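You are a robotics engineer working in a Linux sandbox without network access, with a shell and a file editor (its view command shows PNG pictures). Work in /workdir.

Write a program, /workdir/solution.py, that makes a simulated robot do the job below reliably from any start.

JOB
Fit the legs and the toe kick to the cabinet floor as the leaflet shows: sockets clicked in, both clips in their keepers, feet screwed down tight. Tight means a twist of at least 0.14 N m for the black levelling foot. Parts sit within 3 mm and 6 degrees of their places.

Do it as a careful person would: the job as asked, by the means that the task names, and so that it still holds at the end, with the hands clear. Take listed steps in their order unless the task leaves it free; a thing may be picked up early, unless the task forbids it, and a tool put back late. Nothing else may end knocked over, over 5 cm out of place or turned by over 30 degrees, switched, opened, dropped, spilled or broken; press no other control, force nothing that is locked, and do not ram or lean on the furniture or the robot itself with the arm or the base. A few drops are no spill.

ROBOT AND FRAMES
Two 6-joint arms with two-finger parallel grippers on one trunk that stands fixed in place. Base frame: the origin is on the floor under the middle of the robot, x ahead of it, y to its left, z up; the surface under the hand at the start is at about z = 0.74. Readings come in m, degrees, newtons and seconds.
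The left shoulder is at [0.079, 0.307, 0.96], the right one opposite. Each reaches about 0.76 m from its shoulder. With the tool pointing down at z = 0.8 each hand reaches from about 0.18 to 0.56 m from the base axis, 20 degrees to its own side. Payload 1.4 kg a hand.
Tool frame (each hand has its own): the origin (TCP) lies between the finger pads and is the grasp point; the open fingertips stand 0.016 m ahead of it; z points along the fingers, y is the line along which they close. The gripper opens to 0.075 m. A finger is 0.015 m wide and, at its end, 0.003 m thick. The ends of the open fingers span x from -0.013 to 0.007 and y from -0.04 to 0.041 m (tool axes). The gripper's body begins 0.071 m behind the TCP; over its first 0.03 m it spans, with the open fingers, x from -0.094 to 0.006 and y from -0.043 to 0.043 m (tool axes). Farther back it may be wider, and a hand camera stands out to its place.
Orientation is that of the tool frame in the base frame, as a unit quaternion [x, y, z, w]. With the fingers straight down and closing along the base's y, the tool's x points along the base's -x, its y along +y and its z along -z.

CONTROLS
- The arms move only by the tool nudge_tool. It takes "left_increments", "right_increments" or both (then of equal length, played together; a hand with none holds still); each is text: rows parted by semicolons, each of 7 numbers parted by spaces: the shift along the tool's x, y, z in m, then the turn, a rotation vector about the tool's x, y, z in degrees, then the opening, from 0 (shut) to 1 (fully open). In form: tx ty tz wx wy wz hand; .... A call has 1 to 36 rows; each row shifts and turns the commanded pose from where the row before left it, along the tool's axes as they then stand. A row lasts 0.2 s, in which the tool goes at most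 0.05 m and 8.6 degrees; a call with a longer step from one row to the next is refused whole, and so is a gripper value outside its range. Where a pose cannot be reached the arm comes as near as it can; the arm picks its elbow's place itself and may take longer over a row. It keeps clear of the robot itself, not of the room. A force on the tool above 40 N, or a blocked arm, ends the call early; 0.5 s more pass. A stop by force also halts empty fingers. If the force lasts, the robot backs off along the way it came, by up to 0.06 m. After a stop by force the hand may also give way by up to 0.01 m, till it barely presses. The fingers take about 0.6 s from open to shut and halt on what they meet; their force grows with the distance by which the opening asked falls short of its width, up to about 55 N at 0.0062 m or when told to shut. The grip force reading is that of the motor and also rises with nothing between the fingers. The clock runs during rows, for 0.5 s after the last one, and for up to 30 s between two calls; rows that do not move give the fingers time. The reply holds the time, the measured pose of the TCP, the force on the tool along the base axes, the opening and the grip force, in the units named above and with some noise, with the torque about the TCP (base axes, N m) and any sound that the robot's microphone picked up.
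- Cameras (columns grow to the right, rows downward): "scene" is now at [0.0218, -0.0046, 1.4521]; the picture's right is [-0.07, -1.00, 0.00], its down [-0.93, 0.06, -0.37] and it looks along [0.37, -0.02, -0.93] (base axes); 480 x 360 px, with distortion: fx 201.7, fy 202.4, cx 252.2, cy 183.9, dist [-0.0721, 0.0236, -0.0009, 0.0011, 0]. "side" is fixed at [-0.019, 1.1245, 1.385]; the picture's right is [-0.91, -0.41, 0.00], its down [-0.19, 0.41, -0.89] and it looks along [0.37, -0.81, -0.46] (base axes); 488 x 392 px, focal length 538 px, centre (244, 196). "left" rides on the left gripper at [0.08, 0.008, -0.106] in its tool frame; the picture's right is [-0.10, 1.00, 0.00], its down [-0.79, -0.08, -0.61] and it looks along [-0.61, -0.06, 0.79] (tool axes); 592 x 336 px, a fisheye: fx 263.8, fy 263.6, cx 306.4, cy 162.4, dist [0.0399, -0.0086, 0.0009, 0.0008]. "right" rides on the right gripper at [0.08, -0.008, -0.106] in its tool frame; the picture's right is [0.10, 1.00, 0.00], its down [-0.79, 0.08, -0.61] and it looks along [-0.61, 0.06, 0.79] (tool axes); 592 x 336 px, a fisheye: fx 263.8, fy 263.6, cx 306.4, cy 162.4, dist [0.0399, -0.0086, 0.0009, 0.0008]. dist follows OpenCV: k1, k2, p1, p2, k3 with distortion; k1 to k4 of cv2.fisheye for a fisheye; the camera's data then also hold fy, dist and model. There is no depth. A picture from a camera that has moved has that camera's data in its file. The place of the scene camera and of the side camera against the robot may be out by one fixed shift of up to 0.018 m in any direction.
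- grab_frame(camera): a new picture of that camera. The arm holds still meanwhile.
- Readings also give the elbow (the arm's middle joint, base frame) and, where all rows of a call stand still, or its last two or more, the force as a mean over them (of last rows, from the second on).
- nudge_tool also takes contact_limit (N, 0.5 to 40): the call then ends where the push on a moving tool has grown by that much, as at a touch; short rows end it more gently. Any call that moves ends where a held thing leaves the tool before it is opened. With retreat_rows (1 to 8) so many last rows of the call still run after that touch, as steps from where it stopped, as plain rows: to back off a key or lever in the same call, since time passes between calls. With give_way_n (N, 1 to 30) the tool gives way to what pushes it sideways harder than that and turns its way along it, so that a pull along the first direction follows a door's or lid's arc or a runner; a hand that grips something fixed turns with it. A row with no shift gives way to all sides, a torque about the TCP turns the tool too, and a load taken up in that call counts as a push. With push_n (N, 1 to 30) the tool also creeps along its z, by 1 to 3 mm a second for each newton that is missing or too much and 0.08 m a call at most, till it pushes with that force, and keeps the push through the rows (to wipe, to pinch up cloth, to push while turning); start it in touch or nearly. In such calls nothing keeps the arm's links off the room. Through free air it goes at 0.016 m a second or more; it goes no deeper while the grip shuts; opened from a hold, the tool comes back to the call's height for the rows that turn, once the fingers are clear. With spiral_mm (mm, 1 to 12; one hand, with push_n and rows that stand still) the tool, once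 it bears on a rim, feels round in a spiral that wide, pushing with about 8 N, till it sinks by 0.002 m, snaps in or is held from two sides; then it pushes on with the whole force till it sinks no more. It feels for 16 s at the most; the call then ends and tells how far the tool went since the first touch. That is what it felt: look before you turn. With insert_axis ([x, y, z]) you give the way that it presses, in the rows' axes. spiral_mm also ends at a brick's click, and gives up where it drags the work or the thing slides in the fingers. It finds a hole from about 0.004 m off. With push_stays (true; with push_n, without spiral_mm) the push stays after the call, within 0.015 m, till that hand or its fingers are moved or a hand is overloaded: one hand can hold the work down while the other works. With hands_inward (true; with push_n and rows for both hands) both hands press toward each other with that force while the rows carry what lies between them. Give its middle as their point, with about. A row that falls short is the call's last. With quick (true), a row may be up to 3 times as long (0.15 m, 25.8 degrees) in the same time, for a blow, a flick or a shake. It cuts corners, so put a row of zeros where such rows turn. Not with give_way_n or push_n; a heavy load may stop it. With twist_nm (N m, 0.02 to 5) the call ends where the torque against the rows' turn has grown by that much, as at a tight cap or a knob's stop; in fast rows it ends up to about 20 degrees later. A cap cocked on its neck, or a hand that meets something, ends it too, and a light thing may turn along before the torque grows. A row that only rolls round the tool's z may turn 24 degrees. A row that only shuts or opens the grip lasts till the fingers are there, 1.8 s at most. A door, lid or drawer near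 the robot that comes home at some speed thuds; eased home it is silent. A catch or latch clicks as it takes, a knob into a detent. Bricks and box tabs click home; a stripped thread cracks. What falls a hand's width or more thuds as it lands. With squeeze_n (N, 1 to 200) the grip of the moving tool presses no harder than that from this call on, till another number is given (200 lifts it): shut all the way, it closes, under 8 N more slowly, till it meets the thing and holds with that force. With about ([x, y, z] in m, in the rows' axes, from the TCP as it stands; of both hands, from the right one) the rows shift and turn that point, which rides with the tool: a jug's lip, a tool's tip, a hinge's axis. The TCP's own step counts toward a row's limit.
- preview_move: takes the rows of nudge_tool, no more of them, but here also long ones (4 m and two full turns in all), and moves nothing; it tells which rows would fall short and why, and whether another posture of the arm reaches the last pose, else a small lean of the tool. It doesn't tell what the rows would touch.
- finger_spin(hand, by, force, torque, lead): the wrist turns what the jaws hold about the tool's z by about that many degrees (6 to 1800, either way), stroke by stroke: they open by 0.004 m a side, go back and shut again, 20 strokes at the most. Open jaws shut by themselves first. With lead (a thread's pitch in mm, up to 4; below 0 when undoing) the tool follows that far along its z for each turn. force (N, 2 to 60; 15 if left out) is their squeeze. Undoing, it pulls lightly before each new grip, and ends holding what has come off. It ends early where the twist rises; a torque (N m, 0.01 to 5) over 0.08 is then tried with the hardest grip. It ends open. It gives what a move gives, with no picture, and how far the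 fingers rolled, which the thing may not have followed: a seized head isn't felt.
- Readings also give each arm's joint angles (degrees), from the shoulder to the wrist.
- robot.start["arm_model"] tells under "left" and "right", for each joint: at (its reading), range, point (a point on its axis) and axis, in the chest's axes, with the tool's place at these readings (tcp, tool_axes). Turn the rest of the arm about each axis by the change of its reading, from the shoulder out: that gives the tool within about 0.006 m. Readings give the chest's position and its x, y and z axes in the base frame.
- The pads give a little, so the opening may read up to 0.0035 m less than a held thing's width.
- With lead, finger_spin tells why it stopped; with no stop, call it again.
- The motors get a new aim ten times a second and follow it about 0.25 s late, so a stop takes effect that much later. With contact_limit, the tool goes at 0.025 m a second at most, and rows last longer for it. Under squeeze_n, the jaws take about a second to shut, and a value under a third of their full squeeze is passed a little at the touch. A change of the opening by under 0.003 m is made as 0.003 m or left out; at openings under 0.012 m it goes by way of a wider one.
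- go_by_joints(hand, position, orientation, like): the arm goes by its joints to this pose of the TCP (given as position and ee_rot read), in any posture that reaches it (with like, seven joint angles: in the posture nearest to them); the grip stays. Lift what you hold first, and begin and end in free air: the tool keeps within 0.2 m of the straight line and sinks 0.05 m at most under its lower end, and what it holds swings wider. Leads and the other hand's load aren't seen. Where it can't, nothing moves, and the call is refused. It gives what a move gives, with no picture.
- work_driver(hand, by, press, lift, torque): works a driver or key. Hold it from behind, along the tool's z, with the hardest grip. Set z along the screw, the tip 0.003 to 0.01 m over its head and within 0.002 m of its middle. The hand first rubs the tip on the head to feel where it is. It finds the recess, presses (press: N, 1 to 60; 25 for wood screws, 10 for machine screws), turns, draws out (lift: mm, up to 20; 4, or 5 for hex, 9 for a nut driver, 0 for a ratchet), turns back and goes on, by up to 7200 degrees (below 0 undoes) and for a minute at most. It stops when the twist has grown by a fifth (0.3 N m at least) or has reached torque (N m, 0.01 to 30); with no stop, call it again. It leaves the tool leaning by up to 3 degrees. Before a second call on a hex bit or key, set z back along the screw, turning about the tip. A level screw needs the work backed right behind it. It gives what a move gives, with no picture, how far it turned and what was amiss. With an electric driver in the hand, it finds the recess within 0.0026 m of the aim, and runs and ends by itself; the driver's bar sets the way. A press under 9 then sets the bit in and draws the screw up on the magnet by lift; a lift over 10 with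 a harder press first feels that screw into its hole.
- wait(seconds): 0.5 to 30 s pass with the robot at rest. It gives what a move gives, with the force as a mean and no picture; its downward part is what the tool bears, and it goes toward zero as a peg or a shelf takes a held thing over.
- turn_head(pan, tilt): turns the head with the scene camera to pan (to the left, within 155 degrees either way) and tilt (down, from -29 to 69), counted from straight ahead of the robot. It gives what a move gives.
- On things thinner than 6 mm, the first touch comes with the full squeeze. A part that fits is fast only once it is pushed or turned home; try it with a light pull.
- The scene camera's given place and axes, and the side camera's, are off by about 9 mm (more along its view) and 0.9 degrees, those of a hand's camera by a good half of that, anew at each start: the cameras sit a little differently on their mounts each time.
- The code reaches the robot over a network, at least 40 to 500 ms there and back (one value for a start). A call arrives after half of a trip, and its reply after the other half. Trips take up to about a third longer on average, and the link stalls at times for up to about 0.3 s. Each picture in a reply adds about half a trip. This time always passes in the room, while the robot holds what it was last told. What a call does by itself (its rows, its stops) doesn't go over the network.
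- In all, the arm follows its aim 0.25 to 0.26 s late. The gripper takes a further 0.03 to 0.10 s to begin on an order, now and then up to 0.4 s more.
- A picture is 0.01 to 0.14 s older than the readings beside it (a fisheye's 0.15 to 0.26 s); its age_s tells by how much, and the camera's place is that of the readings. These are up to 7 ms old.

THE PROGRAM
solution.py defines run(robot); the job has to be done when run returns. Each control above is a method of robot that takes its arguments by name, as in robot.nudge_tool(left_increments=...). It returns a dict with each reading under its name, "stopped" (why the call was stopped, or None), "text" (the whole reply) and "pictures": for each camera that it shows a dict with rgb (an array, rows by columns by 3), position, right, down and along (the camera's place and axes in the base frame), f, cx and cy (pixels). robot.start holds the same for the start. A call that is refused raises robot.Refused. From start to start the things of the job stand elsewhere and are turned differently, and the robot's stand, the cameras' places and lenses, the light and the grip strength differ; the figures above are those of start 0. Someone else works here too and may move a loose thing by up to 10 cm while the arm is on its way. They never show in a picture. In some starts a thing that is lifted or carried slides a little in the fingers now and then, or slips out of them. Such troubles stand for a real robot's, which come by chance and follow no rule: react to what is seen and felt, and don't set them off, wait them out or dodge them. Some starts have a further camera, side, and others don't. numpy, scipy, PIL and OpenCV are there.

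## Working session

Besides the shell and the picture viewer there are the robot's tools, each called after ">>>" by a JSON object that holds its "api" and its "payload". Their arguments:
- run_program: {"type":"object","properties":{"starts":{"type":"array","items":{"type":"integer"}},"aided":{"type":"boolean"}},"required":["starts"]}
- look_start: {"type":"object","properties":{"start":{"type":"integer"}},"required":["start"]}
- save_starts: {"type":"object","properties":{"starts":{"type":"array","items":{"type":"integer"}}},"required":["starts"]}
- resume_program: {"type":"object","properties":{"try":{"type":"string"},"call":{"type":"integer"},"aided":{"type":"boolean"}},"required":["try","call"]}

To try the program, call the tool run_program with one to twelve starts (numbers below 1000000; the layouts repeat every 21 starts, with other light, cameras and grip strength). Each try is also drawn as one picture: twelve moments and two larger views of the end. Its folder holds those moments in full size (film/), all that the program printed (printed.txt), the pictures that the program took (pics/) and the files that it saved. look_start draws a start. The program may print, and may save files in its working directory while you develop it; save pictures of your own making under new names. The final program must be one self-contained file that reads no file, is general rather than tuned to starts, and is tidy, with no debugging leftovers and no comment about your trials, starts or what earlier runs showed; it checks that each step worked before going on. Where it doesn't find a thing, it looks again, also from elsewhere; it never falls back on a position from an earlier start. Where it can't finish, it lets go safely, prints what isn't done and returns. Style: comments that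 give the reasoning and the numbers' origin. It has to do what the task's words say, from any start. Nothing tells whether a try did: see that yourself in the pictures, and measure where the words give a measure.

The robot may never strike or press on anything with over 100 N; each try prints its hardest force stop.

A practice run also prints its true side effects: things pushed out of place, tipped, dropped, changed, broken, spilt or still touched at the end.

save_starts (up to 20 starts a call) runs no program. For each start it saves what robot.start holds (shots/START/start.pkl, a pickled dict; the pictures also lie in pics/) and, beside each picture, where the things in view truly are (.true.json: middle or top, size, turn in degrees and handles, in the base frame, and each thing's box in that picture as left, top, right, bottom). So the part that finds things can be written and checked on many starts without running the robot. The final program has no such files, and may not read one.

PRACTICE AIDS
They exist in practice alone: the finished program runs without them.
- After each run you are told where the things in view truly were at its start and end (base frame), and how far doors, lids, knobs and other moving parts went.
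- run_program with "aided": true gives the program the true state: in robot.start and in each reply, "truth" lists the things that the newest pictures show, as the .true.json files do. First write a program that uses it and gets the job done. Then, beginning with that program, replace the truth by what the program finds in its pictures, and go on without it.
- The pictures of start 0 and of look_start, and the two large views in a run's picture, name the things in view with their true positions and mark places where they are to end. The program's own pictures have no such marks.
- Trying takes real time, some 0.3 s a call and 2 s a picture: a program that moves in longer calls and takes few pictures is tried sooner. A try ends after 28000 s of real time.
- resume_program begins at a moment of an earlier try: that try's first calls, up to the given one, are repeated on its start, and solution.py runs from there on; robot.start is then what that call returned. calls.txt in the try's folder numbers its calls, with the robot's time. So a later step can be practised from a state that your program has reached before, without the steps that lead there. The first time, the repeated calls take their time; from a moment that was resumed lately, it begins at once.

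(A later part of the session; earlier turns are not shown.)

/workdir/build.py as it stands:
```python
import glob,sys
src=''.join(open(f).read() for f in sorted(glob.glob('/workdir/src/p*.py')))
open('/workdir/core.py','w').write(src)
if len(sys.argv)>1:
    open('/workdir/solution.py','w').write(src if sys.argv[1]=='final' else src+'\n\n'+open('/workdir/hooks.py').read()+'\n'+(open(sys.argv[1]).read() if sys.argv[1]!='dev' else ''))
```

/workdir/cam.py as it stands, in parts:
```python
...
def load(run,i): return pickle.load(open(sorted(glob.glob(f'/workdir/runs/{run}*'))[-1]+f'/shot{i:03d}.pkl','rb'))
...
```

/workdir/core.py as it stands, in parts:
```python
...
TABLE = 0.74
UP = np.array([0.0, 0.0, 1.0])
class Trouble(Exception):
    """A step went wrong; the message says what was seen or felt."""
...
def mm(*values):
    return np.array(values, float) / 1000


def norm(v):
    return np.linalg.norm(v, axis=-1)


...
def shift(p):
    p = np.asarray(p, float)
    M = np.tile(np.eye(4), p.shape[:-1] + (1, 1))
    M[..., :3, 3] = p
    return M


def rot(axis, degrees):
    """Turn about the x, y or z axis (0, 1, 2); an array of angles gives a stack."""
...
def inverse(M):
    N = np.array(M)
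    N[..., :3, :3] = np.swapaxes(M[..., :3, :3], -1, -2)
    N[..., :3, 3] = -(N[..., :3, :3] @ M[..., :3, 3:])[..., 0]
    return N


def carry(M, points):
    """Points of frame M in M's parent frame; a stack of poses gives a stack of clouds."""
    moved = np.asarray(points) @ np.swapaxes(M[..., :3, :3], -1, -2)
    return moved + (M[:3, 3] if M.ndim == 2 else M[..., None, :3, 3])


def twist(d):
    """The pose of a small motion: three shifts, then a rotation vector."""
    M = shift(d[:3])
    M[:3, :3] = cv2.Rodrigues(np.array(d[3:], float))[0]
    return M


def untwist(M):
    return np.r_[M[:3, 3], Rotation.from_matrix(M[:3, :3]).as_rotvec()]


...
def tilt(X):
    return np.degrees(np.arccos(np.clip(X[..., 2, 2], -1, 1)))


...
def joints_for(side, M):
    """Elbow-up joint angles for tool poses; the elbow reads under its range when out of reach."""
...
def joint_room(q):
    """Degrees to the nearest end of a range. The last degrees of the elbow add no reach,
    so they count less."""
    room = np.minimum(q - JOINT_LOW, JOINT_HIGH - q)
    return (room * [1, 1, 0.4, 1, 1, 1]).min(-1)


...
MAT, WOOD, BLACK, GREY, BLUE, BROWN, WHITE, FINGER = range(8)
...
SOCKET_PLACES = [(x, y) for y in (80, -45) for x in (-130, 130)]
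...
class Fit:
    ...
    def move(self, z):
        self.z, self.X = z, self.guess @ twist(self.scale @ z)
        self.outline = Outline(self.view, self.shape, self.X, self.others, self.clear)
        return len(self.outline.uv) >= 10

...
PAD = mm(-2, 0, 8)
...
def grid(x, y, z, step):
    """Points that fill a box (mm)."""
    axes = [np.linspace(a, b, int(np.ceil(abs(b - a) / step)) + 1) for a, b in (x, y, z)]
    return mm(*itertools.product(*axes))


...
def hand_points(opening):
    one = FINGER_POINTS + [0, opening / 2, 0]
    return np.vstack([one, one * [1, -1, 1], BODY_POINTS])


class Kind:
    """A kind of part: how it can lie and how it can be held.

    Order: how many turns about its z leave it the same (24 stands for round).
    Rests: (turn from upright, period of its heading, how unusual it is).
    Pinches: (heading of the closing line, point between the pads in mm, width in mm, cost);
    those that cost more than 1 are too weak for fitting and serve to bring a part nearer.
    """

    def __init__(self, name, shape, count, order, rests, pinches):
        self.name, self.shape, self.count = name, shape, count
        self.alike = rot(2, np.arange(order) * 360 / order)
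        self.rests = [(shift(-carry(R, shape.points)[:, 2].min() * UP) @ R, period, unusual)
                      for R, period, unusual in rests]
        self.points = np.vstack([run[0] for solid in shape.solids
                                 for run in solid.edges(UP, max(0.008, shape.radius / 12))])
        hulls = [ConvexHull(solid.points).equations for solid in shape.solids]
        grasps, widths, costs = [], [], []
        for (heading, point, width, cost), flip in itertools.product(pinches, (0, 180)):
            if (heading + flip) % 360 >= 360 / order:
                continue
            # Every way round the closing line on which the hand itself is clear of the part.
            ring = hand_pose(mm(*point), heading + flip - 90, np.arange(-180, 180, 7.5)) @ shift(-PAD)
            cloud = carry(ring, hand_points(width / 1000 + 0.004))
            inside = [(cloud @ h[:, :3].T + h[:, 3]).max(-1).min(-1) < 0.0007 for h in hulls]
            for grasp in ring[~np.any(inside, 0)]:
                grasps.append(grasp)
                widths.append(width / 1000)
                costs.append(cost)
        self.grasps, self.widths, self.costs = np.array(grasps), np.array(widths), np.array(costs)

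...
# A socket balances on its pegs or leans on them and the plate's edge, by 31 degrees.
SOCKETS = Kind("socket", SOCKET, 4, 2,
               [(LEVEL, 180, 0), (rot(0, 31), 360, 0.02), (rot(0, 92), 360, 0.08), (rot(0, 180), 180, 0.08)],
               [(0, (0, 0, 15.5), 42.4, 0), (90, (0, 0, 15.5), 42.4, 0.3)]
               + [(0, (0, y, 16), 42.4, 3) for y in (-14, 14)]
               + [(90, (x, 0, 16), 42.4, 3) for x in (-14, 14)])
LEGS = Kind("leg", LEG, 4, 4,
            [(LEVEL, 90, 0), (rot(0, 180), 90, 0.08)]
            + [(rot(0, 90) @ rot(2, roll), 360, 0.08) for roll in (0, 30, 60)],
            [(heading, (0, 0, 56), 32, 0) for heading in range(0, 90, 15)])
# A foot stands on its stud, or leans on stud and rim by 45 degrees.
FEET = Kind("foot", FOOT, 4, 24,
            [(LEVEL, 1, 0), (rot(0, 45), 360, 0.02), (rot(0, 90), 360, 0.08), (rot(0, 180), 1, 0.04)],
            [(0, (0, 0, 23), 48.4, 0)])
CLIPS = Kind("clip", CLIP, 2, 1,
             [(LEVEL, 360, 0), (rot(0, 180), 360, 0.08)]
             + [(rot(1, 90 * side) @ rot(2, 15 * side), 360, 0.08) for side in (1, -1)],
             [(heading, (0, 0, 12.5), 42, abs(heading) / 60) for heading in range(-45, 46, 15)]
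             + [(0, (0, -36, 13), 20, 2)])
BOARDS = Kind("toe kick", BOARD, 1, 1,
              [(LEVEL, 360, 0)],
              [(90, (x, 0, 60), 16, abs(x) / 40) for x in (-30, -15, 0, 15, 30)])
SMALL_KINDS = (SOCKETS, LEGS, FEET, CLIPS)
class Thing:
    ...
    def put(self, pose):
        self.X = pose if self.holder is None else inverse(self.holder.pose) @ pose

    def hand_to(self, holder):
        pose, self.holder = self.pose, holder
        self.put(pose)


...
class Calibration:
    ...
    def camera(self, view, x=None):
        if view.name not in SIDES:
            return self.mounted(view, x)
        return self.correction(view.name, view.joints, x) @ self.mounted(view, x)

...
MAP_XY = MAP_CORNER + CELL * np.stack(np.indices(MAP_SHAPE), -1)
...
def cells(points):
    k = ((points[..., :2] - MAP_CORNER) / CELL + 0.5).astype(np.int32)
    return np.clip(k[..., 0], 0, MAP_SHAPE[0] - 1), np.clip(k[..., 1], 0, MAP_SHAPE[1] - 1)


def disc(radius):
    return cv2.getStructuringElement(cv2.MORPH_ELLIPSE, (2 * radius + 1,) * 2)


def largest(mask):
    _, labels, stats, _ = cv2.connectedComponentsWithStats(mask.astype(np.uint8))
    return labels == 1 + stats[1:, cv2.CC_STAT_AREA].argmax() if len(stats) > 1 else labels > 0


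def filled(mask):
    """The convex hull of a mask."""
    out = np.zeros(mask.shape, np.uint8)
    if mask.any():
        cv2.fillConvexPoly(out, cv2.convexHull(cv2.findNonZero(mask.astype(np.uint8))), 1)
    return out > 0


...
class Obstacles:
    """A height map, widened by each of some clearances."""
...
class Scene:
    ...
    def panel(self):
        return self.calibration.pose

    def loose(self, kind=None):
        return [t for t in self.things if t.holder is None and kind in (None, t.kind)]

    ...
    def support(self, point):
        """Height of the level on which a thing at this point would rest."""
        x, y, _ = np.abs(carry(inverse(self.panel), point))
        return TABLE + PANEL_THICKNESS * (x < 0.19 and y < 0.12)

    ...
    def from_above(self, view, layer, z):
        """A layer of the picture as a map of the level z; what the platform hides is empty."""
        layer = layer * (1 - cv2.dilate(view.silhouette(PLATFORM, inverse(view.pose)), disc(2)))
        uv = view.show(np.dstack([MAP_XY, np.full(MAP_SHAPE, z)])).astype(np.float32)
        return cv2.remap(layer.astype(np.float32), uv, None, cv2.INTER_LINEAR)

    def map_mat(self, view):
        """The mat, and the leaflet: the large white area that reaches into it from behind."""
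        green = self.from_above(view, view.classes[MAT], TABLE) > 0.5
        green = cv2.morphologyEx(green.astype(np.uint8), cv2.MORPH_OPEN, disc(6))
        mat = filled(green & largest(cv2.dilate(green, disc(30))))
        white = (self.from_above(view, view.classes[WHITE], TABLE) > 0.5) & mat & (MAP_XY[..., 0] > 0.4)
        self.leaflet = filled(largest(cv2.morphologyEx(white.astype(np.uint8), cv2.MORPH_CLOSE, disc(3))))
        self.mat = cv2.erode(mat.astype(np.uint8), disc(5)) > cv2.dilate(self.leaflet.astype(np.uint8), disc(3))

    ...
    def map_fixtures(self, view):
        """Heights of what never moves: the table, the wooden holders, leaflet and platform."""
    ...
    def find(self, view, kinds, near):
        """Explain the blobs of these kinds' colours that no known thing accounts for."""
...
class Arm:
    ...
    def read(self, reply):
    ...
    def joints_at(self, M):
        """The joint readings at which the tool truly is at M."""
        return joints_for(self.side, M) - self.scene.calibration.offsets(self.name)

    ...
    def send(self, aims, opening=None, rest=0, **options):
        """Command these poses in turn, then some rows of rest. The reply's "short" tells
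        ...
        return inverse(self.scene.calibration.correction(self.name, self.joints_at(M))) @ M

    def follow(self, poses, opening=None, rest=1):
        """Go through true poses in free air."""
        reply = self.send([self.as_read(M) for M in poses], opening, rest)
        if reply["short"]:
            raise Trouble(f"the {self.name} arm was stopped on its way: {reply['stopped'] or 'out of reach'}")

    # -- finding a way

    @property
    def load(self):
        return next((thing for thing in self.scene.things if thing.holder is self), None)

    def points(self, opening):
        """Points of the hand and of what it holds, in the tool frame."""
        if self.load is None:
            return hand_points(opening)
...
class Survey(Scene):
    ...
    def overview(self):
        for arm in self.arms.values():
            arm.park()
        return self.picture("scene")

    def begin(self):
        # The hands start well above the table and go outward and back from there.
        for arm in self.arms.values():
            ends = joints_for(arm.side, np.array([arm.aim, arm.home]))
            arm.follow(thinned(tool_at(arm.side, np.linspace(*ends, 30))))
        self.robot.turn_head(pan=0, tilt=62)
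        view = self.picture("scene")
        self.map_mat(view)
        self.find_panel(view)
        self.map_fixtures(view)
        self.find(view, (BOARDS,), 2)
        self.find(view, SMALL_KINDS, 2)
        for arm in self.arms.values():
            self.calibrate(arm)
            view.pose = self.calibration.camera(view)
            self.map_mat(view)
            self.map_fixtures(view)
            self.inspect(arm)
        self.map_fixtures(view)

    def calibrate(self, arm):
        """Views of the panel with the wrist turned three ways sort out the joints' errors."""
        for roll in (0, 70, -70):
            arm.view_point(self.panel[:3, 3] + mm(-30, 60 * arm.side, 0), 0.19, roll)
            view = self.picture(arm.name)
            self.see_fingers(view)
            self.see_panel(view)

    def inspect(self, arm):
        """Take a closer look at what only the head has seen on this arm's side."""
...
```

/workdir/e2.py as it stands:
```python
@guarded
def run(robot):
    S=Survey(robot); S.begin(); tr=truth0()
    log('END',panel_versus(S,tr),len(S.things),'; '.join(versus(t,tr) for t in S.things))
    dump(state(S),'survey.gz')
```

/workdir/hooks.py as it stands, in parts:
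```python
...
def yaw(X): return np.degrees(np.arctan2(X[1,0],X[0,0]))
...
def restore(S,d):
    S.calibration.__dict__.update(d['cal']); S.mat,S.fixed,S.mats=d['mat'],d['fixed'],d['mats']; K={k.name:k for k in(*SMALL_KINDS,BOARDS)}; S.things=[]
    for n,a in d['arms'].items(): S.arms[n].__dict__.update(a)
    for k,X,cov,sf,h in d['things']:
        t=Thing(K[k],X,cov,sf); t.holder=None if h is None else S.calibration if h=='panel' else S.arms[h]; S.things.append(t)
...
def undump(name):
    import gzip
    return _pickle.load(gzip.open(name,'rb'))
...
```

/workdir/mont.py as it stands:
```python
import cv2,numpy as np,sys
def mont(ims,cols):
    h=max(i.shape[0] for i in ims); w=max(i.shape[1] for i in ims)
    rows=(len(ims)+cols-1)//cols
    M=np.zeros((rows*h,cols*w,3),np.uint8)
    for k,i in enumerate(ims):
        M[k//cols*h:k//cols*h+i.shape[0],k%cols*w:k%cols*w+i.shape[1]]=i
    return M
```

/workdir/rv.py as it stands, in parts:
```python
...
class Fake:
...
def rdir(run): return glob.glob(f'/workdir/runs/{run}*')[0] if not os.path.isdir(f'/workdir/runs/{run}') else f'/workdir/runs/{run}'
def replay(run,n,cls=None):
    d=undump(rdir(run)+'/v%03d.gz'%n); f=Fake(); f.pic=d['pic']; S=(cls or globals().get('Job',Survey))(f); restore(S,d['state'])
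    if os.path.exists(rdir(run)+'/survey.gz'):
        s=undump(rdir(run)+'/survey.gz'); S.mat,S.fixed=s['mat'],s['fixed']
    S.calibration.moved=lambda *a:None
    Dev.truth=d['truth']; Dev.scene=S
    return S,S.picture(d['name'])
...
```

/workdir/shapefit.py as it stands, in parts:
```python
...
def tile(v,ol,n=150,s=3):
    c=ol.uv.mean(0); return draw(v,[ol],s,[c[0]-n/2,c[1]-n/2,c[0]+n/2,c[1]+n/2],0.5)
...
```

View /workdir/tmp/a.png

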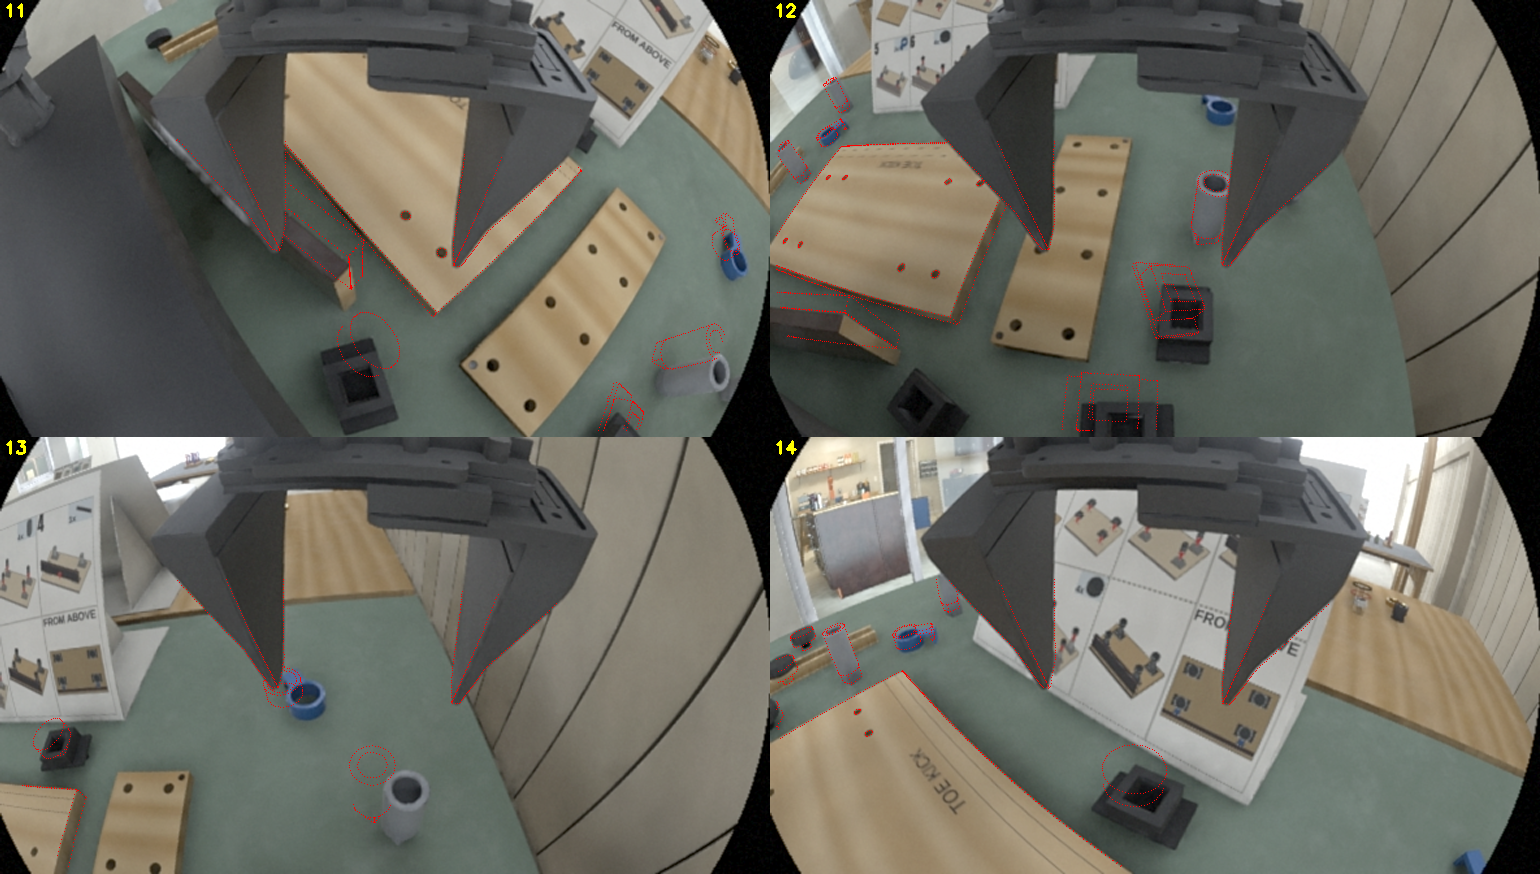

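```bash
cd /workdir; cat > ed.py <<'EOF'
import glob
def sub(a,b,n=1):
    fs=[f for f in glob.glob('/workdir/src/p*.py') if a in open(f).read()]
    assert len(fs)==1,(fs,a)
    s=open(fs[0]).read(); assert n==0 or s.count(a)==n,(s.count(a),a); open(fs[0],'w').write(s.replace(a,b))
def cut(a,b,new):
    """replace from the start of a up to (not including) b"""
    fs=[f for f in glob.glob('/workdir/src/p*.py') if a in open(f).read()]
    assert len(fs)==1,(fs,a)
    s=open(fs[0]).read(); i=s.index(a); j=len(s) if b is None else s.index(b,i+1); open(fs[0],'w').write(s[:i]+new+s[j:])
EOF
python3 - <<'EOF'
from ed import *
sub("""        mat = filled(green & largest(cv2.dilate(green, disc(30))))""",
"""        # It may go on where the platform hides it.
        hidden = (self.from_above(view, np.ones_like(view.classes[MAT]), TABLE) < 0.5) & (MAP_XY[..., 0] < 0.3)
        mat = filled((green | hidden) & largest(cv2.dilate(green, disc(30))))""")
cut("""        self.find(view, (BOARDS,), 2)
        self.find(view, SMALL_KINDS, 2)
        for arm""","    def calibrate","""        for arm in self.arms.values():
            self.calibrate(arm)
        # Now that the hands have placed the panel, the head's picture can be placed by it.
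        view.pose = self.calibration.camera(view)
        self.map_mat(view)
        self.find(view, (BOARDS,), 2)
        self.find(view, SMALL_KINDS, 2)
        self.map_fixtures(view)
        for arm in reversed(self.arms.values()):
            self.inspect(arm)

""")
sub("""    def __init__(self, name, shape, count, order, rests, pinches):
        self.name, self.shape, self.count = name, shape, count
""","""    def __init__(self, name, shape, count, order, stroke, rests, pinches):
        self.name, self.shape, self.count, self.stroke = name, shape, count, stroke / 1000
""")
sub("""    Rests: (turn""","""    Stroke: how far it goes down from its first touch to its seat (mm).
    Rests: (turn""")
sub('SOCKET, 4, 2,','SOCKET, 4, 2, 11,'); sub('LEG, 4, 4,','LEG, 4, 4, 17.5,'); sub('FOOT, 4, 24,','FOOT, 4, 24, 14.6,'); sub('CLIP, 2, 1,','CLIP, 2, 1, 60,'); sub('BOARD, 1, 1,','BOARD, 1, 1, 0,')
sub("""    # -- finding a way
""",'''    def off(self, goal, point):
        """What is missing to a goal: the shift of a point of the tool, and the turn (base axes)."""
        pose = self.pose
        return np.r_[carry(goal, point) - carry(pose, point), untwist(goal @ inverse(pose))[3:]]

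    def nudged(self, motion, point):
        """The aim after such a motion."""
        centre = carry(self.aim, point)
        return shift(centre) @ twist(motion) @ shift(-centre) @ self.aim

    def settle(self, goal, point=PAD, within=0.001, degrees=1.0, tries=6):
        """Friction leaves the tool millimetres from its aim: move the aim until it is there."""
        for _ in range(tries):
            off = self.off(goal, point)
            if norm(off[:2]) < within and abs(off[2]) < 0.0015 and np.degrees(norm(off[3:])) < degrees:
                return True
            if self.send([self.nudged(off, point)], rest=1)["short"]:
                break
        return False

    # -- finding a way
''')
EOF
cat > src/p8_plan.py <<'EOF'


# ---------------------------------------------------------------------------------- planning

HOVER = 0.05
# By how much the fingers stand wider than the part as they come and go.
GAPE = 0.014
# The cost of keeping none, one, ... all of the clearances from the things around.
CROWDING = np.array([np.inf, 5, 1.6, 0.6, 0.2, 0])


class Access:
    """For a part at a pose: what each grasp (columns) costs each arm (rows), and its tool pose."""

    def __init__(self, arms, kind, pose, obstacles, lift=HOVER):
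        self.pose = pose
        tools = pose @ kind.alike[:, None] @ kind.grasps
        lean = 180 - tilt(tools)
        costs = np.full((len(arms),) + lean.shape, np.inf)
        for cost, arm in zip(costs, arms):
            near = np.nonzero(lean < 62)
            q = arm.joints_at(tools[near])
            room = np.minimum(joint_room(q), joint_room(arm.joints_at(shift(lift * UP) @ tools[near])))
            # The wrist is soft, so a leaning tool presses badly; at the end of a range it
            # cannot correct its place.
            value = (lean[near] / 30) ** 2 + 6 / np.maximum(room, 1) + (q[:, 5] / 200) ** 2
            for width in np.unique(kind.widths):
                k = np.flatnonzero((room > 2) & (kind.widths[near[1]] == width))
                chosen = near[0][k], near[1][k]
                level = obstacles.level(carry(tools[chosen], hand_points(width + GAPE)), 0.001)
                cost[chosen] = value[k] + CROWDING[level]
        self.costs = costs.min(1)
        self.tools = tools[costs.argmin(1), np.arange(len(kind.grasps))]


class Move:
    """One pick and place: the tool's poses at both ends, and where the part is to be."""

    def __init__(self, arms, thing, start, target, costs):
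        self.index = np.unravel_index(costs.argmin(), costs.shape)
        self.thing, self.arm, self.cost = thing, arms[self.index[0]], costs[self.index]
        self.pick, self.place, self.target = start.tools[self.index], target.tools[self.index], target.pose
        self.width = thing.kind.widths[self.index[1]]
        self.final = False


class Planner(Survey):
    def seats(self, kind):
        """Poses of the fitted parts in the panel's frame."""
        if kind is BOARDS:
            return [shift(mm(0, -100, 0))]
        height = {SOCKETS: 0, LEGS: 4.5, CLIPS: 22, FEET: 82 - 14.6}[kind]
        return [shift(mm(x, y, height)) for x, y in SOCKET_PLACES[-kind.count:]]

    def spots(self, thing, heights):
        """Free, level places where a part can be put down to be taken in another way."""
        kind, found = thing.kind, []
        floor = np.where(self.mat, heights, 9).astype(np.float32)
        points = grid((200, 640), (-480, 480), (0, 0), 20)
        for R in rot(2, np.arange(0, 360 / len(kind.alike), 15 if kind is BOARDS else 45)):
            R, taken = R @ kind.rests[0][0], []
            outline = carry(R, kind.points)[::3]
            around = np.vstack([outline + step for step in grid((-14, 14), (-14, 14), (0, 0), 14)])
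            under = floor[cells(points[:, None] + around)]
            # The middle of the table first, as both hands reach it.
            for k in sorted(np.flatnonzero(np.ptp(under, axis=1) < 0.002),
                            key=lambda k: norm(points[k] - [0.38, 0, 0])):
                if under[k].max() < self.support(points[k]) + 0.002 and len(taken) < 14 \
                        and all(norm(points[k] - p) > 0.085 for p in taken):
                    taken.append(points[k])
                    found.append(shift(points[k] + self.support(points[k]) * UP) @ R)
        return found

    def plan(self, kind, seat):
        """The first move of the cheapest way to bring one of the loose parts to its seat."""
        arms = list(self.arms.values())
        goal = Access(arms, kind, seat, Obstacles(self.heights()), kind.stroke + 0.025)
        to_go = 2 * goal.costs + np.where(kind.costs > 1, np.inf, kind.costs)
        if not np.isfinite(to_go).any():
            raise Trouble(f"no hand reaches the seat of the {kind.name}")
        starts, moves = {}, []
        for thing in self.loose(kind):
            start = starts[thing] = Access(arms, kind, thing.pose, Obstacles(self.heights([thing])))
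            # A hand that already hovers over a part keeps to its plan unless another is far better.
            for costs, tools, arm in zip(start.costs, start.tools, arms):
                costs += np.minimum(norm((shift(HOVER * UP) @ tools - arm.pose)[:, :3].reshape(-1, 12)
                                         * np.tile([1, 1, 1, 10], 3)), 1)
            moves.append(Move(arms, thing, start, goal, start.costs + to_go))
            moves[-1].final = True
        if moves and min(move.cost for move in moves) < to_go.min() + 5:
            return min(moves, key=lambda move: move.cost)

        # Putting a part down on the way costs 4; twice is the most that is planned for.
        for thing, start in starts.items():
            if not np.isfinite(start.costs).any():
                continue
            heights = self.heights([thing])
            obstacles = Obstacles(heights)
            stages = [Access(arms, kind, X, obstacles) for X in self.spots(thing, heights)]
            onward = to_go
            for _ in range(2):
                values = [stage.costs + kind.costs + 4 + (stage.costs + onward).min() for stage in stages]
                onward = np.min([to_go, *values], 0)
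            moves += [Move(arms, thing, start, stage, start.costs + value) for stage, value in zip(stages, values)]
            if min(move.cost for move in moves) < to_go.min() + 10:
                break
        if not moves or not np.isfinite(min(move.cost for move in moves)):
            raise Trouble(f"no {kind.name} can be taken")
        return min(moves, key=lambda move: move.cost)
EOF
python3 build.py e2.py; sed -i 's/globals().get(.Job.,Survey)/globals().get("Job",Planner)/' rv.py; python3 -c "import core"
```

```text
(no output)
```

>>> {"api": "run_program", "payload": {"starts": [0,2,5,12,14], "aided": true}}

```text
start 0: the program ran to its end; ended at 82 s after 30 calls; force stops 0; side effects: none; picture: runs/011_start0/film.png
truly, at the start (base frame, m): cabinet floor panel middle [0.513, -0.071, 0.749], turned -95.0 degrees; grey cabinet leg middle [0.465, 0.269, 0.779], turned -39.0 degrees; grey cabinet leg middle [0.299, 0.234, 0.779], turned -51.0 degrees; grey cabinet leg middle [0.421, -0.478, 0.779], turned -125.0 degrees; grey cabinet leg middle [0.5, -0.436, 0.779], turned -87.0 degrees; blue toe kick clip middle [0.622, 0.221, 0.75], turned 58.0 degrees; blue toe kick clip middle [0.68, -0.411, 0.75], turned 116.0 degrees; brown toe kick board middle [0.307, -0.008, 0.782], turned -93.0 degrees; black leg socket middle [0.352, -0.387, 0.756], turned -14.0 degrees; black levelling foot middle [0.396, 0.426, 0.755], turned -164.0 degrees; black leg socket middle [0.48, -0.335, 0.759], turned -90.0 degrees; black levelling foot middle [0.53, 0.19, 0.755], turned 26.0 degrees; black leg socket middle [0.52, -0.519, 0.756], turned -37.0 degrees; black levelling foot middle [0.507, 0.416, 0.755], turned 15.0 degrees;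 black leg socket middle [0.785, -0.345, 0.756], turned 161.0 degrees; black levelling foot middle [0.698, 0.061, 0.755], turned 177.0 degrees
truly, at the end (base frame, m): cabinet floor panel middle [0.513, -0.071, 0.749], turned -95.0 degrees; grey cabinet leg middle [0.465, 0.269, 0.779], turned -39.0 degrees; grey cabinet leg middle [0.299, 0.234, 0.779], turned -51.0 degrees; grey cabinet leg middle [0.421, -0.478, 0.779], turned -125.0 degrees; grey cabinet leg middle [0.5, -0.436, 0.779], turned -87.0 degrees; blue toe kick clip middle [0.622, 0.221, 0.75], turned 58.0 degrees; blue toe kick clip middle [0.68, -0.411, 0.75], turned 116.0 degrees; brown toe kick board middle [0.307, -0.008, 0.782], turned -93.0 degrees; black leg socket middle [0.352, -0.387, 0.756], turned -14.0 degrees; black levelling foot middle [0.396, 0.426, 0.755], turned -164.0 degrees; black leg socket middle [0.48, -0.335, 0.759], turned -90.0 degrees; black levelling foot middle [0.53, 0.19, 0.755], turned 26.0 degrees; black leg socket middle [0.52, -0.519, 0.756], turned -37.0 degrees; black levelling foot middle [0.507, 0.416, 0.755], turned 15.0 degrees; black leg socket middle [0.785, -0.345, 0.756], turned 161.0 degrees; black levelling foot middle [0.698, 0.061, 0.755], turned 177.0 degrees

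start 2: the program ran to its end; ended at 92 s after 32 calls; force stops 0; side effects: none; picture: runs/011_start2/film.png
truly, at the start (base frame, m): cabinet floor panel middle [0.414, 0.094, 0.749], turned 90.0 degrees; grey cabinet leg middle [0.682, 0.429, 0.779], turned -175.0 degrees; grey cabinet leg middle [0.472, 0.36, 0.779], turned -69.0 degrees; grey cabinet leg middle [0.424, -0.32, 0.779], turned 102.0 degrees; grey cabinet leg middle [0.488, -0.42, 0.779], turned 33.0 degrees; blue toe kick clip middle [0.587, 0.375, 0.75], turned 59.0 degrees; blue toe kick clip middle [0.653, -0.342, 0.75], turned 116.0 degrees; brown toe kick board middle [0.217, 0.145, 0.782], turned -80.0 degrees; black leg socket middle [0.321, -0.304, 0.756], turned -179.0 degrees; black levelling foot middle [0.334, 0.355, 0.755], turned -46.0 degrees; black leg socket middle [0.227, -0.268, 0.756], turned 96.0 degrees; black levelling foot middle [0.419, 0.575, 0.755], turned -105.0 degrees; black leg socket middle [0.208, -0.102, 0.756], turned 68.0 degrees; black levelling foot middle [0.247, 0.508, 0.757], turned -140.0 degrees; black leg socket middle [0.584, -0.051, 0.756], turned -82.0 degrees; black levelling foot middle [0.372, 0.467, 0.76], turned -162.0 degrees
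truly, at the end (base frame, m): cabinet floor panel middle [0.414, 0.094, 0.749], turned 90.0 degrees; grey cabinet leg middle [0.682, 0.429, 0.779], turned -175.0 degrees; grey cabinet leg middle [0.472, 0.36, 0.779], turned -69.0 degrees; grey cabinet leg middle [0.424, -0.32, 0.779], turned 102.0 degrees; grey cabinet leg middle [0.488, -0.42, 0.779], turned 33.0 degrees; blue toe kick clip middle [0.587, 0.375, 0.75], turned 59.0 degrees; blue toe kick clip middle [0.653, -0.342, 0.75], turned 116.0 degrees; brown toe kick board middle [0.217, 0.145, 0.782], turned -80.0 degrees; black leg socket middle [0.321, -0.304, 0.756], turned -179.0 degrees; black levelling foot middle [0.334, 0.355, 0.755], turned -46.0 degrees; black leg socket middle [0.227, -0.268, 0.756], turned 96.0 degrees; black levelling foot middle [0.419, 0.575, 0.755], turned -105.0 degrees; black leg socket middle [0.208, -0.102, 0.756], turned 68.0 degrees; black levelling foot middle [0.247, 0.508, 0.757], turned -140.0 degrees; black leg socket middle [0.584, -0.051, 0.756], turned -82.0 degrees; black levelling foot middle [0.372, 0.467, 0.76], turned -162.0 degrees

start 5: the program ran to its end; ended at 89 s after 30 calls; force stops 0; side effects: none; picture: runs/011_start5/film.png
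truly, at the start (base frame, m): cabinet floor panel middle [0.514, 0.037, 0.749], turned -91.0 degrees; grey cabinet leg middle [0.317, 0.207, 0.779], turned 151.0 degrees; grey cabinet leg middle [0.517, 0.341, 0.779], turned -138.0 degrees; grey cabinet leg middle [0.666, -0.434, 0.779], turned -156.0 degrees; grey cabinet leg middle [0.348, -0.379, 0.779], turned -131.0 degrees; blue toe kick clip middle [0.628, 0.34, 0.75], turned 174.0 degrees; blue toe kick clip middle [0.439, -0.329, 0.75], turned -101.0 degrees; brown toe kick board middle [0.308, -0.136, 0.782], turned 96.0 degrees; black leg socket middle [0.689, -0.145, 0.756], turned 125.0 degrees; black levelling foot middle [0.338, 0.321, 0.755], turned 39.0 degrees; black leg socket middle [0.712, -0.312, 0.756], turned -3.0 degrees; black levelling foot middle [0.619, 0.535, 0.755], turned 108.0 degrees; black leg socket middle [0.56, -0.235, 0.759], turned -90.0 degrees; black levelling foot middle [0.565, 0.462, 0.757], turned -22.0 degrees; black leg socket middle [0.793, -0.238, 0.756], turned 17.0 degrees; black levelling foot middle [0.42, 0.323, 0.755], turned -64.0 degrees
truly, at the end (base frame, m): cabinet floor panel middle [0.514, 0.037, 0.749], turned -91.0 degrees; grey cabinet leg middle [0.317, 0.207, 0.779], turned 151.0 degrees; grey cabinet leg middle [0.517, 0.341, 0.779], turned -138.0 degrees; grey cabinet leg middle [0.666, -0.434, 0.779], turned -156.0 degrees; grey cabinet leg middle [0.348, -0.379, 0.779], turned -131.0 degrees; blue toe kick clip middle [0.628, 0.34, 0.75], turned 174.0 degrees; blue toe kick clip middle [0.439, -0.329, 0.75], turned -101.0 degrees; brown toe kick board middle [0.308, -0.136, 0.782], turned 96.0 degrees; black leg socket middle [0.689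, -0.145, 0.756], turned 125.0 degrees; black levelling foot middle [0.338, 0.321, 0.755], turned 39.0 degrees; black leg socket middle [0.712, -0.312, 0.756], turned -3.0 degrees; black levelling foot middle [0.619, 0.535, 0.755], turned 108.0 degrees; black leg socket middle [0.56, -0.235, 0.759], turned -90.0 degrees; black levelling foot middle [0.565, 0.462, 0.757], turned -22.0 degrees; black leg socket middle [0.793, -0.238, 0.756], turned 17.0 degrees; black levelling foot middle [0.42, 0.323, 0.755], turned -64.0 degrees

start 12: the program ran to its end; ended at 88 s after 30 calls; force stops 0; side effects: none; picture: runs/011_start12/film.png
truly, at the start (base frame, m): cabinet floor panel middle [0.452, -0.064, 0.749], turned 89.0 degrees; grey cabinet leg middle [0.659, 0.19, 0.779], turned 58.0 degrees; grey cabinet leg middle [0.64, 0.266, 0.779], turned 106.0 degrees; grey cabinet leg middle [0.381, -0.443, 0.779], turned -179.0 degrees; grey cabinet leg middle [0.496, -0.445, 0.779], turned 159.0 degrees; blue toe kick clip middle [0.366, 0.201, 0.75], turned -98.0 degrees; blue toe kick clip middle [0.294, -0.498, 0.75], turned -109.0 degrees; brown toe kick board middle [0.256, -0.012, 0.782], turned -96.0 degrees; black leg socket middle [0.243, -0.257, 0.756], turned -161.0 degrees; black levelling foot middle [0.506, 0.213, 0.755], turned 32.0 degrees; black leg socket middle [0.416, -0.541, 0.756], turned -30.0 degrees; black levelling foot middle [0.237, 0.225, 0.755], turned 71.0 degrees; black leg socket middle [0.571, -0.546, 0.756], turned 0.0 degrees; black levelling foot middle [0.309, 0.438, 0.755], turned 121.0 degrees; black leg socket middle [0.635, -0.364, 0.756], turned 127.0 degrees; black levelling foot middle [0.508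, 0.42, 0.755], turned 126.0 degrees
truly, at the end (base frame, m): cabinet floor panel middle [0.452, -0.064, 0.749], turned 89.0 degrees; grey cabinet leg middle [0.659, 0.19, 0.779], turned 58.0 degrees; grey cabinet leg middle [0.64, 0.266, 0.779], turned 106.0 degrees; grey cabinet leg middle [0.381, -0.443, 0.779], turned -179.0 degrees; grey cabinet leg middle [0.496, -0.445, 0.779], turned 159.0 degrees; blue toe kick clip middle [0.366, 0.201, 0.75], turned -98.0 degrees; blue toe kick clip middle [0.294, -0.498, 0.75], turned -109.0 degrees; brown toe kick board middle [0.256, -0.012, 0.782], turned -96.0 degrees; black leg socket middle [0.243, -0.257, 0.756], turned -161.0 degrees; black levelling foot middle [0.506, 0.213, 0.755], turned 32.0 degrees; black leg socket middle [0.416, -0.541, 0.756], turned -30.0 degrees; black levelling foot middle [0.237, 0.225, 0.755], turned 71.0 degrees; black leg socket middle [0.571, -0.546, 0.756], turned 0.0 degrees; black levelling foot middle [0.309, 0.438, 0.755], turned 121.0 degrees; black leg socket middle [0.635, -0.364, 0.756], turned 127.0 degrees; black levelling foot middle [0.508, 0.42, 0.755], turned 126.0 degrees

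start 14: the program ran to its end; ended at 78 s after 30 calls; force stops 0; side effects: none; picture: runs/011_start14/film.png
truly, at the start (base frame, m): cabinet floor panel middle [0.525, 0.102, 0.749], turned 85.0 degrees; grey cabinet leg middle [0.599, 0.424, 0.779], turned -3.0 degrees; grey cabinet leg middle [0.626, 0.346, 0.779], turned -67.0 degrees; grey cabinet leg middle [0.312, -0.148, 0.779], turned 110.0 degrees; grey cabinet leg middle [0.49, -0.349, 0.779], turned 51.0 degrees; blue toe kick clip middle [0.804, 0.373, 0.75], turned 98.0 degrees; blue toe kick clip middle [0.697, -0.261, 0.75], turned 129.0 degrees; brown toe kick board middle [0.319, 0.113, 0.782], turned -84.0 degrees; black leg socket middle [0.406, -0.33, 0.756], turned -36.0 degrees; black levelling foot middle [0.387, 0.352, 0.755], turned 163.0 degrees; black leg socket middle [0.781, -0.167, 0.756], turned -1.0 degrees; black levelling foot middle [0.557, 0.572, 0.755], turned 68.0 degrees; black leg socket middle [0.556, -0.393, 0.756], turned 94.0 degrees; black levelling foot middle [0.532, 0.367, 0.755], turned -141.0 degrees; black leg socket middle [0.595, -0.258, 0.758], turned 94.0 degrees; black levelling foot middle [0.406, 0.578, 0.755], turned 65.0 degrees
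truly, at the end (base frame, m): cabinet floor panel middle [0.525, 0.102, 0.749], turned 85.0 degrees; grey cabinet leg middle [0.599, 0.424, 0.779], turned -3.0 degrees; grey cabinet leg middle [0.626, 0.346, 0.779], turned -67.0 degrees; grey cabinet leg middle [0.312, -0.148, 0.779], turned 110.0 degrees; grey cabinet leg middle [0.49, -0.349, 0.779], turned 51.0 degrees; blue toe kick clip middle [0.804, 0.373, 0.75], turned 98.0 degrees; blue toe kick clip middle [0.697, -0.261, 0.75], turned 129.0 degrees; brown toe kick board middle [0.319, 0.113, 0.782], turned -84.0 degrees; black leg socket middle [0.406, -0.33, 0.756], turned -36.0 degrees; black levelling foot middle [0.387, 0.352, 0.755], turned 163.0 degrees; black leg socket middle [0.781, -0.167, 0.756], turned -1.0 degrees; black levelling foot middle [0.557, 0.572, 0.755], turned 68.0 degrees; black leg socket middle [0.556, -0.393, 0.756], turned 94.0 degrees; black levelling foot middle [0.532, 0.367, 0.755], turned -141.0 degrees; black leg socket middle [0.595, -0.258, 0.758], turned 94.0 degrees; black levelling foot middle [0.406, 0.578, 0.755], turned 65.0 degrees
```

```bash
cd /workdir; for s in 0 2 5 12 14; do tail -1 runs/011_start$s/log.txt | sed 's/ d0\.[0-9]*//g' | cut -c1-520; done; cat > tp.py <<'EOF'
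from rv import *
import time
def hp(M,arm):
    q=arm.joints_at(M); return 'lean%.0f room%.0f roll%.0f'%(180-tilt(M),joint_room(q),q[5])
for run in sys.argv[1:]:
    S=Planner(Fake()); restore(S,undump(rdir(run)+'/survey.gz')); print('=====',run,S.panel[:2,3]*1000,yaw(S.panel))
    for a in S.arms.values(): a.joints=joints_for(a.side,a.home); a.read_pose=a.home
    for kind in (SOCKETS,LEGS,BOARDS,CLIPS,FEET):
        for seat in sorted(S.seats(kind),key=lambda X:-(S.panel@X)[0,3]):
            out=[];t0=time.time()
            for _ in range(4):
                try: m=S.plan(kind,S.panel@seat)
                except Trouble as e:
                    out.append('FAIL '+str(e))
                    if S.loose(kind): t=S.loose(kind)[0]; out.append(str(t.middle*1000)); t.put(S.panel@seat); t.hand_to(S.calibration)
                    break
                out.append('%s c%.1f w%d %s -> %s%s'%(m.arm.name[0],m.cost,kind.costs[m.index[1]],hp(m.pick,m.arm),hp(m.place,m.arm),'' if m.final else ' at %s'%np.round(m.target[:2,3]*100).astype(int)))
                m.thing.put(m.target)
                if m.final: m.thing.hand_to(S.calibration); break
            if len(out)>1 or m.cost>8 or os.environ.get('V'): print(kind.name,np.round((S.panel@seat)[:2,3]*100).astype(int),' | '.join(out),'%.1fs'%(time.time()-t0))
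EOF
python3 tp.py 011_start0 011_start2 011_start5 011_start12 011_start14
```

```text
  68 END panel err [14.6  4.5 -0.4] 1.1 16 toe kick [14  0 -5] y1 t0/0; foot [12 -2  1] y0 t43/0; socket [24  5 -5] y2 t1/0; leg [25  3 -3] y3 t1/0; leg [23  5 -1] y-1 t0/0; socket [29  2 -3] y2 t0/0; socket [23  3 -3] y2 t32/31; clip [24 12 -3] y1 t2/0; socket [18 12 -2] y5 t4/0; leg [12  3 -2] y-5 t0/0; foot [11  5 -5] y0 t5/0; foot [13  4 -3] y0 t4/0; leg [13  2 -2] y6 t0/0; socket!=leg [-70 -25 -22] y-39 t1/0; clip [12  6 -2] y0 t0/0; foot [16  6 -3] y0 t3/0
  77 END panel err [-7.6 -4.6  0.2] -1.3 13 clip [ 2 -6  0] y1 t0/0; socket [-15  -2  -2] y-2 t1/0; leg [-15  -5  -3] y2 t1/0; leg [-17  -3  -5] y-2 t0/0; clip [-19 -13   0] y-29 t1/0; socket [-9 -5 -4] y-1 t0/0; foot [ 4  0 -6] y0 t4/0; foot [ 1  2 -1] y0 t46/45; leg [-1 -5  0] y-2 t0/0; foot [ 7  0 -3] y0 t3/0; foot [ 1 -2  7] y0 t177/0; leg [ 4 -9  1] y-1 t1/0; leg!=foot [155 139   2] y13 t87/0
  70 END panel err [ 1.9 14.8 -0.3] 2.4 16 toe kick [ 5 10  2] y1 t0/0; socket!=toe kick [-98 131 -25] y-5 t30/0; leg [11  8  0] y-34 t1/0; foot!=socket [ 8 17 -2] y0 t1/0; clip [17 13 -1] y2 t2/0; socket [12 22 -8] y2 t2/0; leg [21 21 -3] y2 t0/0; socket [17 23 -2] y1 t1/0; socket [ 2 21 -1] y1 t7/0; foot [-6  9  0] y0 t1/0; leg [-2  8 -1] y-0 t0/0; foot [-3 13 -6] y0 t4/0; leg [-6 15 -1] y2 t1/0; clip [-6 18 -2] y2 t0/0; foot [-9 18 -5] y0 t47/45; foot [-11  19  -4] y0 t4/0
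  65 END panel err [-6.9  5.2 -0.2] 1.0 14 toe kick [-7  1  2] y0 t1/0; clip [-1  2 -1] y-1 t1/0; leg [-1  2 -2] y-15 t1/0; socket [-3  3 -2] y1 t1/0; leg [ 1  7 -1] y35 t1/0; socket [ 5  7 -3] y1 t1/0; socket [ 2  8 -6] y1 t1/0; socket [2 5 1] y0 t1/0; foot [-10   8  -5] y0 t1/0; clip [-10   3   0] y0 t0/0; foot [-11   6  -5] y0 t4/0; foot [-9  5 -3] y0 t4/0; leg [-9  6 -2] y10 t0/0; foot [-5  3 -1] y0 t43/0
  67 END panel err [ 2.8  1.  -0.6] -179.8 15 toe kick [-1  0  2] y0 t2/0; socket [ 5  0 -3] y0 t0/0; leg [ 3  2 -3] y7 t0/0; leg [ 5  2 -1] y-3 t0/0; socket [ 7  5 -5] y-0 t3/3; clip [ 5  4 -3] y-0 t1/0; socket [ 5  3 -2] y0 t1/0; socket [ 2  4 -2] y2 t1/0; foot [8 2 5] y0 t178/0; foot [ 5  3 -2] y0 t4/0; foot [ 5  1 -2] y0 t4/0; leg [ 3  1 -3] y-8 t0/0; leg [ 3  1 -3] y1 t1/0; foot [ 3  3 -4] y0 t4/0; clip [ 2  0 -1] y-3 t0/0
===== 011_start0 [527.6 -66.5] -93.89212755153548
socket [62  6] r c10.0 w0 lean20 room22 roll-91 -> lean52 room10 roll-31 0.1s
clip [49  7] l c12.0 w0 lean15 room2 roll116 -> lean15 room30 roll-30 at [32  8] | l c3.9 w0 lean15 room21 roll-7 -> lean15 room22 roll21 0.5s
clip [ 47 -19] FAIL no clip can be taken | [ 703.7 -399.3  746.7] 0.0s
foot [ 60 -20] l c9.5 w0 lean3 room16 roll-2 -> lean8 room27 roll-20 at [26  0] | r c4.7 w0 lean15 room31 roll-60 -> lean15 room6 roll112 0.2s
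foot [ 47 -19] FAIL no foot can be taken | [713.8  67.2 752.2] 0.0s
===== 011_start2 [406.4  89.4] 88.7069632592784
socket [45 22] r c6.7 w0 lean1 room14 roll-78 -> lean0 room22 roll-37 at [38  0] | l c1.8 w0 lean0 room22 roll39 -> lean0 room27 roll8 0.4s
foot [33 22] FAIL no foot can be taken | [375.6 467.2 754. ] 0.1s
foot [32 -4] FAIL no foot can be taken | [334.9 352.9 762.1] 0.1s
===== 011_start5 [515.9  51.8] -88.56370620941628
socket [60 -8] r c18.3 w0 lean44 room9 roll-4 -> lean45 room31 roll45 at [ 56 -32] | r c8.5 w0 lean45 room30 roll-43 -> lean45 room27 roll-20 0.3s
socket [59 18] FAIL no socket can be taken | [209.7  -4.6 756.5] 0.0s
socket [47 -8] FAIL no socket can be taken | [ 701.1 -122.5  747.5] 0.0s
socket [47 18] FAIL no socket can be taken | [ 794.7 -216.6  754.7] 0.0s
leg [47 18] r c8.1 w0 lean38 room10 roll-10 -> lean37 room12 roll-5 0.2s
clip [47 18] l c10.1 w0 lean15 room7 roll-106 -> lean15 room23 roll-37 at [26 -4] | l c3.1 w0 lean8 room31 roll-29 -> lean7 room28 roll17 0.5s
foot [60 -8] l c8.9 w0 lean7 room11 roll63 -> lean45 room11 roll-7 0.1s
===== 011_start12 [445.1 -58.8] 89.95219148624135
socket [ 36 -19] FAIL no socket can be taken | [ 636.5 -355.7  750.5] 0.0s
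foot [ 49 -19] l c7.1 w0 lean1 room22 roll-3 -> lean0 room20 roll-43 at [38 -2] | r c2.4 w0 lean8 room28 roll-9 -> lean7 room23 roll16 0.2s
foot [ 37 -19] l c16.9 w0 lean20 room19 roll23 -> lean60 room8 roll110 0.1s
===== 011_start14 [527.8 103. ] -94.77665452711867
socket [62 23] r c8.7 w0 lean7 room26 roll52 -> lean8 room18 roll-41 at [44  0] | l c3.9 w0 lean22 room28 roll39 -> lean23 room15 roll3 0.4s
socket [60 -3] r c14.1 w0 lean15 room19 roll10 -> lean15 room19 roll48 at [46  0] | l c17.0 w0 lean8 room14 roll-51 -> lean8 room18 roll37 at [44  0] | r c11.9 w0 lean45 room31 roll48 -> lean45 room7 roll55 1.2s
socket [49 24] r c10.4 w3 lean16 room15 roll-5 -> lean15 room25 roll-43 at [44  0] | l c2.1 w0 lean8 room18 roll37 -> lean8 room27 roll4 0.3s
socket [47 -2] FAIL no socket can be taken | [ 783.  -163.1  754.4] 0.0s
clip [49 24] FAIL no clip can be taken | [ 702.4 -256.9  746.7] 0.0s
clip [47 -2] FAIL no clip can be taken | [806.4 373.4 749.4] 0.0s
foot [60 -3] l c8.9 w0 lean41 room28 roll15 -> lean45 room17 roll-15 0.0s
foot [47 -2] FAIL no foot can be taken | [394.7 353.7 760.2] 0.1s
```

```bash
cd /workdir; cat cam.py | head -30; ls tmp/*.pkl 2>/dev/null; python3 - <<'EOF'
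from cam import load
d=load('007_start0',3); print(d.keys()); print({k:(v if k!='rgb' else 0) for k,v in d['pic'].items()}); print([ (k,type(v)) for k,v in d.items()])
EOF
grep -l "least_squares" *.py
```

```text
import numpy as np, cv2, pickle, glob
from kin import *
class Cam:
    def __init__(s,p):
        s.rgb=p['rgb']; s.f=np.array([p['f'],p.get('fy',p['f'])]); s.c=np.array([p['cx'],p['cy']]); s.model=p.get('model'); s.k=np.array(p.get('dist',np.zeros(5)),float)
        u,_,vt=np.linalg.svd(np.c_[p['right'],p['down'],p['along']]); s.M=T(u@vt,p['position'])
    def pix(s,X):
        X=np.asarray(X,float); k=s.k
        if s.model=='fisheye':
            r=np.hypot(X[...,0],X[...,1])+1e-12; t=np.arctan2(r,X[...,2]); t2=t*t
            uv=X[...,:2]*(t*(1+t2*(k[0]+t2*(k[1]+t2*(k[2]+t2*k[3]))))/r)[...,None]
        else:
            x=X[...,0]/X[...,2]; y=X[...,1]/X[...,2]; r2=x*x+y*y; g=1+r2*(k[0]+r2*(k[1]+r2*k[4]))
            uv=np.stack([x*g+2*k[2]*x*y+k[3]*(r2+2*x*x),y*g+k[2]*(r2+2*y*y)+2*k[3]*x*y],-1)
        return uv*s.f+s.c
    def ray(s,uv):
        d=(np.asarray(uv,float)-s.c)/s.f; k=s.k
        if s.model=='fisheye':
            r=np.linalg.norm(d,axis=-1)+1e-12; t=r.copy()
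            for _ in range(8): t2=t*t; t=r/(1+t2*(k[0]+t2*(k[1]+t2*(k[2]+t2*k[3]))))
            return np.concatenate([d*(np.sin(t)/r)[...,None],np.cos(t)[...,None]],-1)
        x=d.copy()
        for _ in range(12):
            X=np.concatenate([x,np.ones(x.shape[:-1]+(1,))],-1); x=x+(d-(s.pix(X)-s.c)/s.f)
        X=np.concatenate([x,np.ones(x.shape[:-1]+(1,))],-1); return X/np.linalg.norm(X,axis=-1,keepdims=True)
    def proj(s,P,M=None):
        M=s.M if M is None else M
        return s.pix((np.asarray(P)-M[:3,3])@M[:3,:3])
    def onz(s,uv,z,M=None):
        M=s.M if M is None else M
tmp/cal.pkl
tmp/col.pkl
tmp/parts.pkl
dict_keys(['pic', 'read', 'truth', 'cam', 'tag'])
{'position': array([0.4864, 0.376 , 1.0015]), 'right': array([ 0.9872, -0.0922,  0.1307]), 'down': array([-0.153 , -0.307 ,  0.9394]), 'along': array([-0.0465, -0.9473, -0.3172]), 'f': 263.8, 'cx': 306.4, 'cy': 162.4, 'fy': 263.6, 'dist': array([ 0.0399, -0.0086,  0.0009,  0.0008]), 'model': 'fisheye', 'age_s': 0.184, 'rgb': 0}
[('pic', <class 'dict'>), ('read', <class 'dict'>), ('truth', <class 'list'>), ('cam', <class 'str'>), ('tag', <class 'str'>)]
t3.py
t4.py
```

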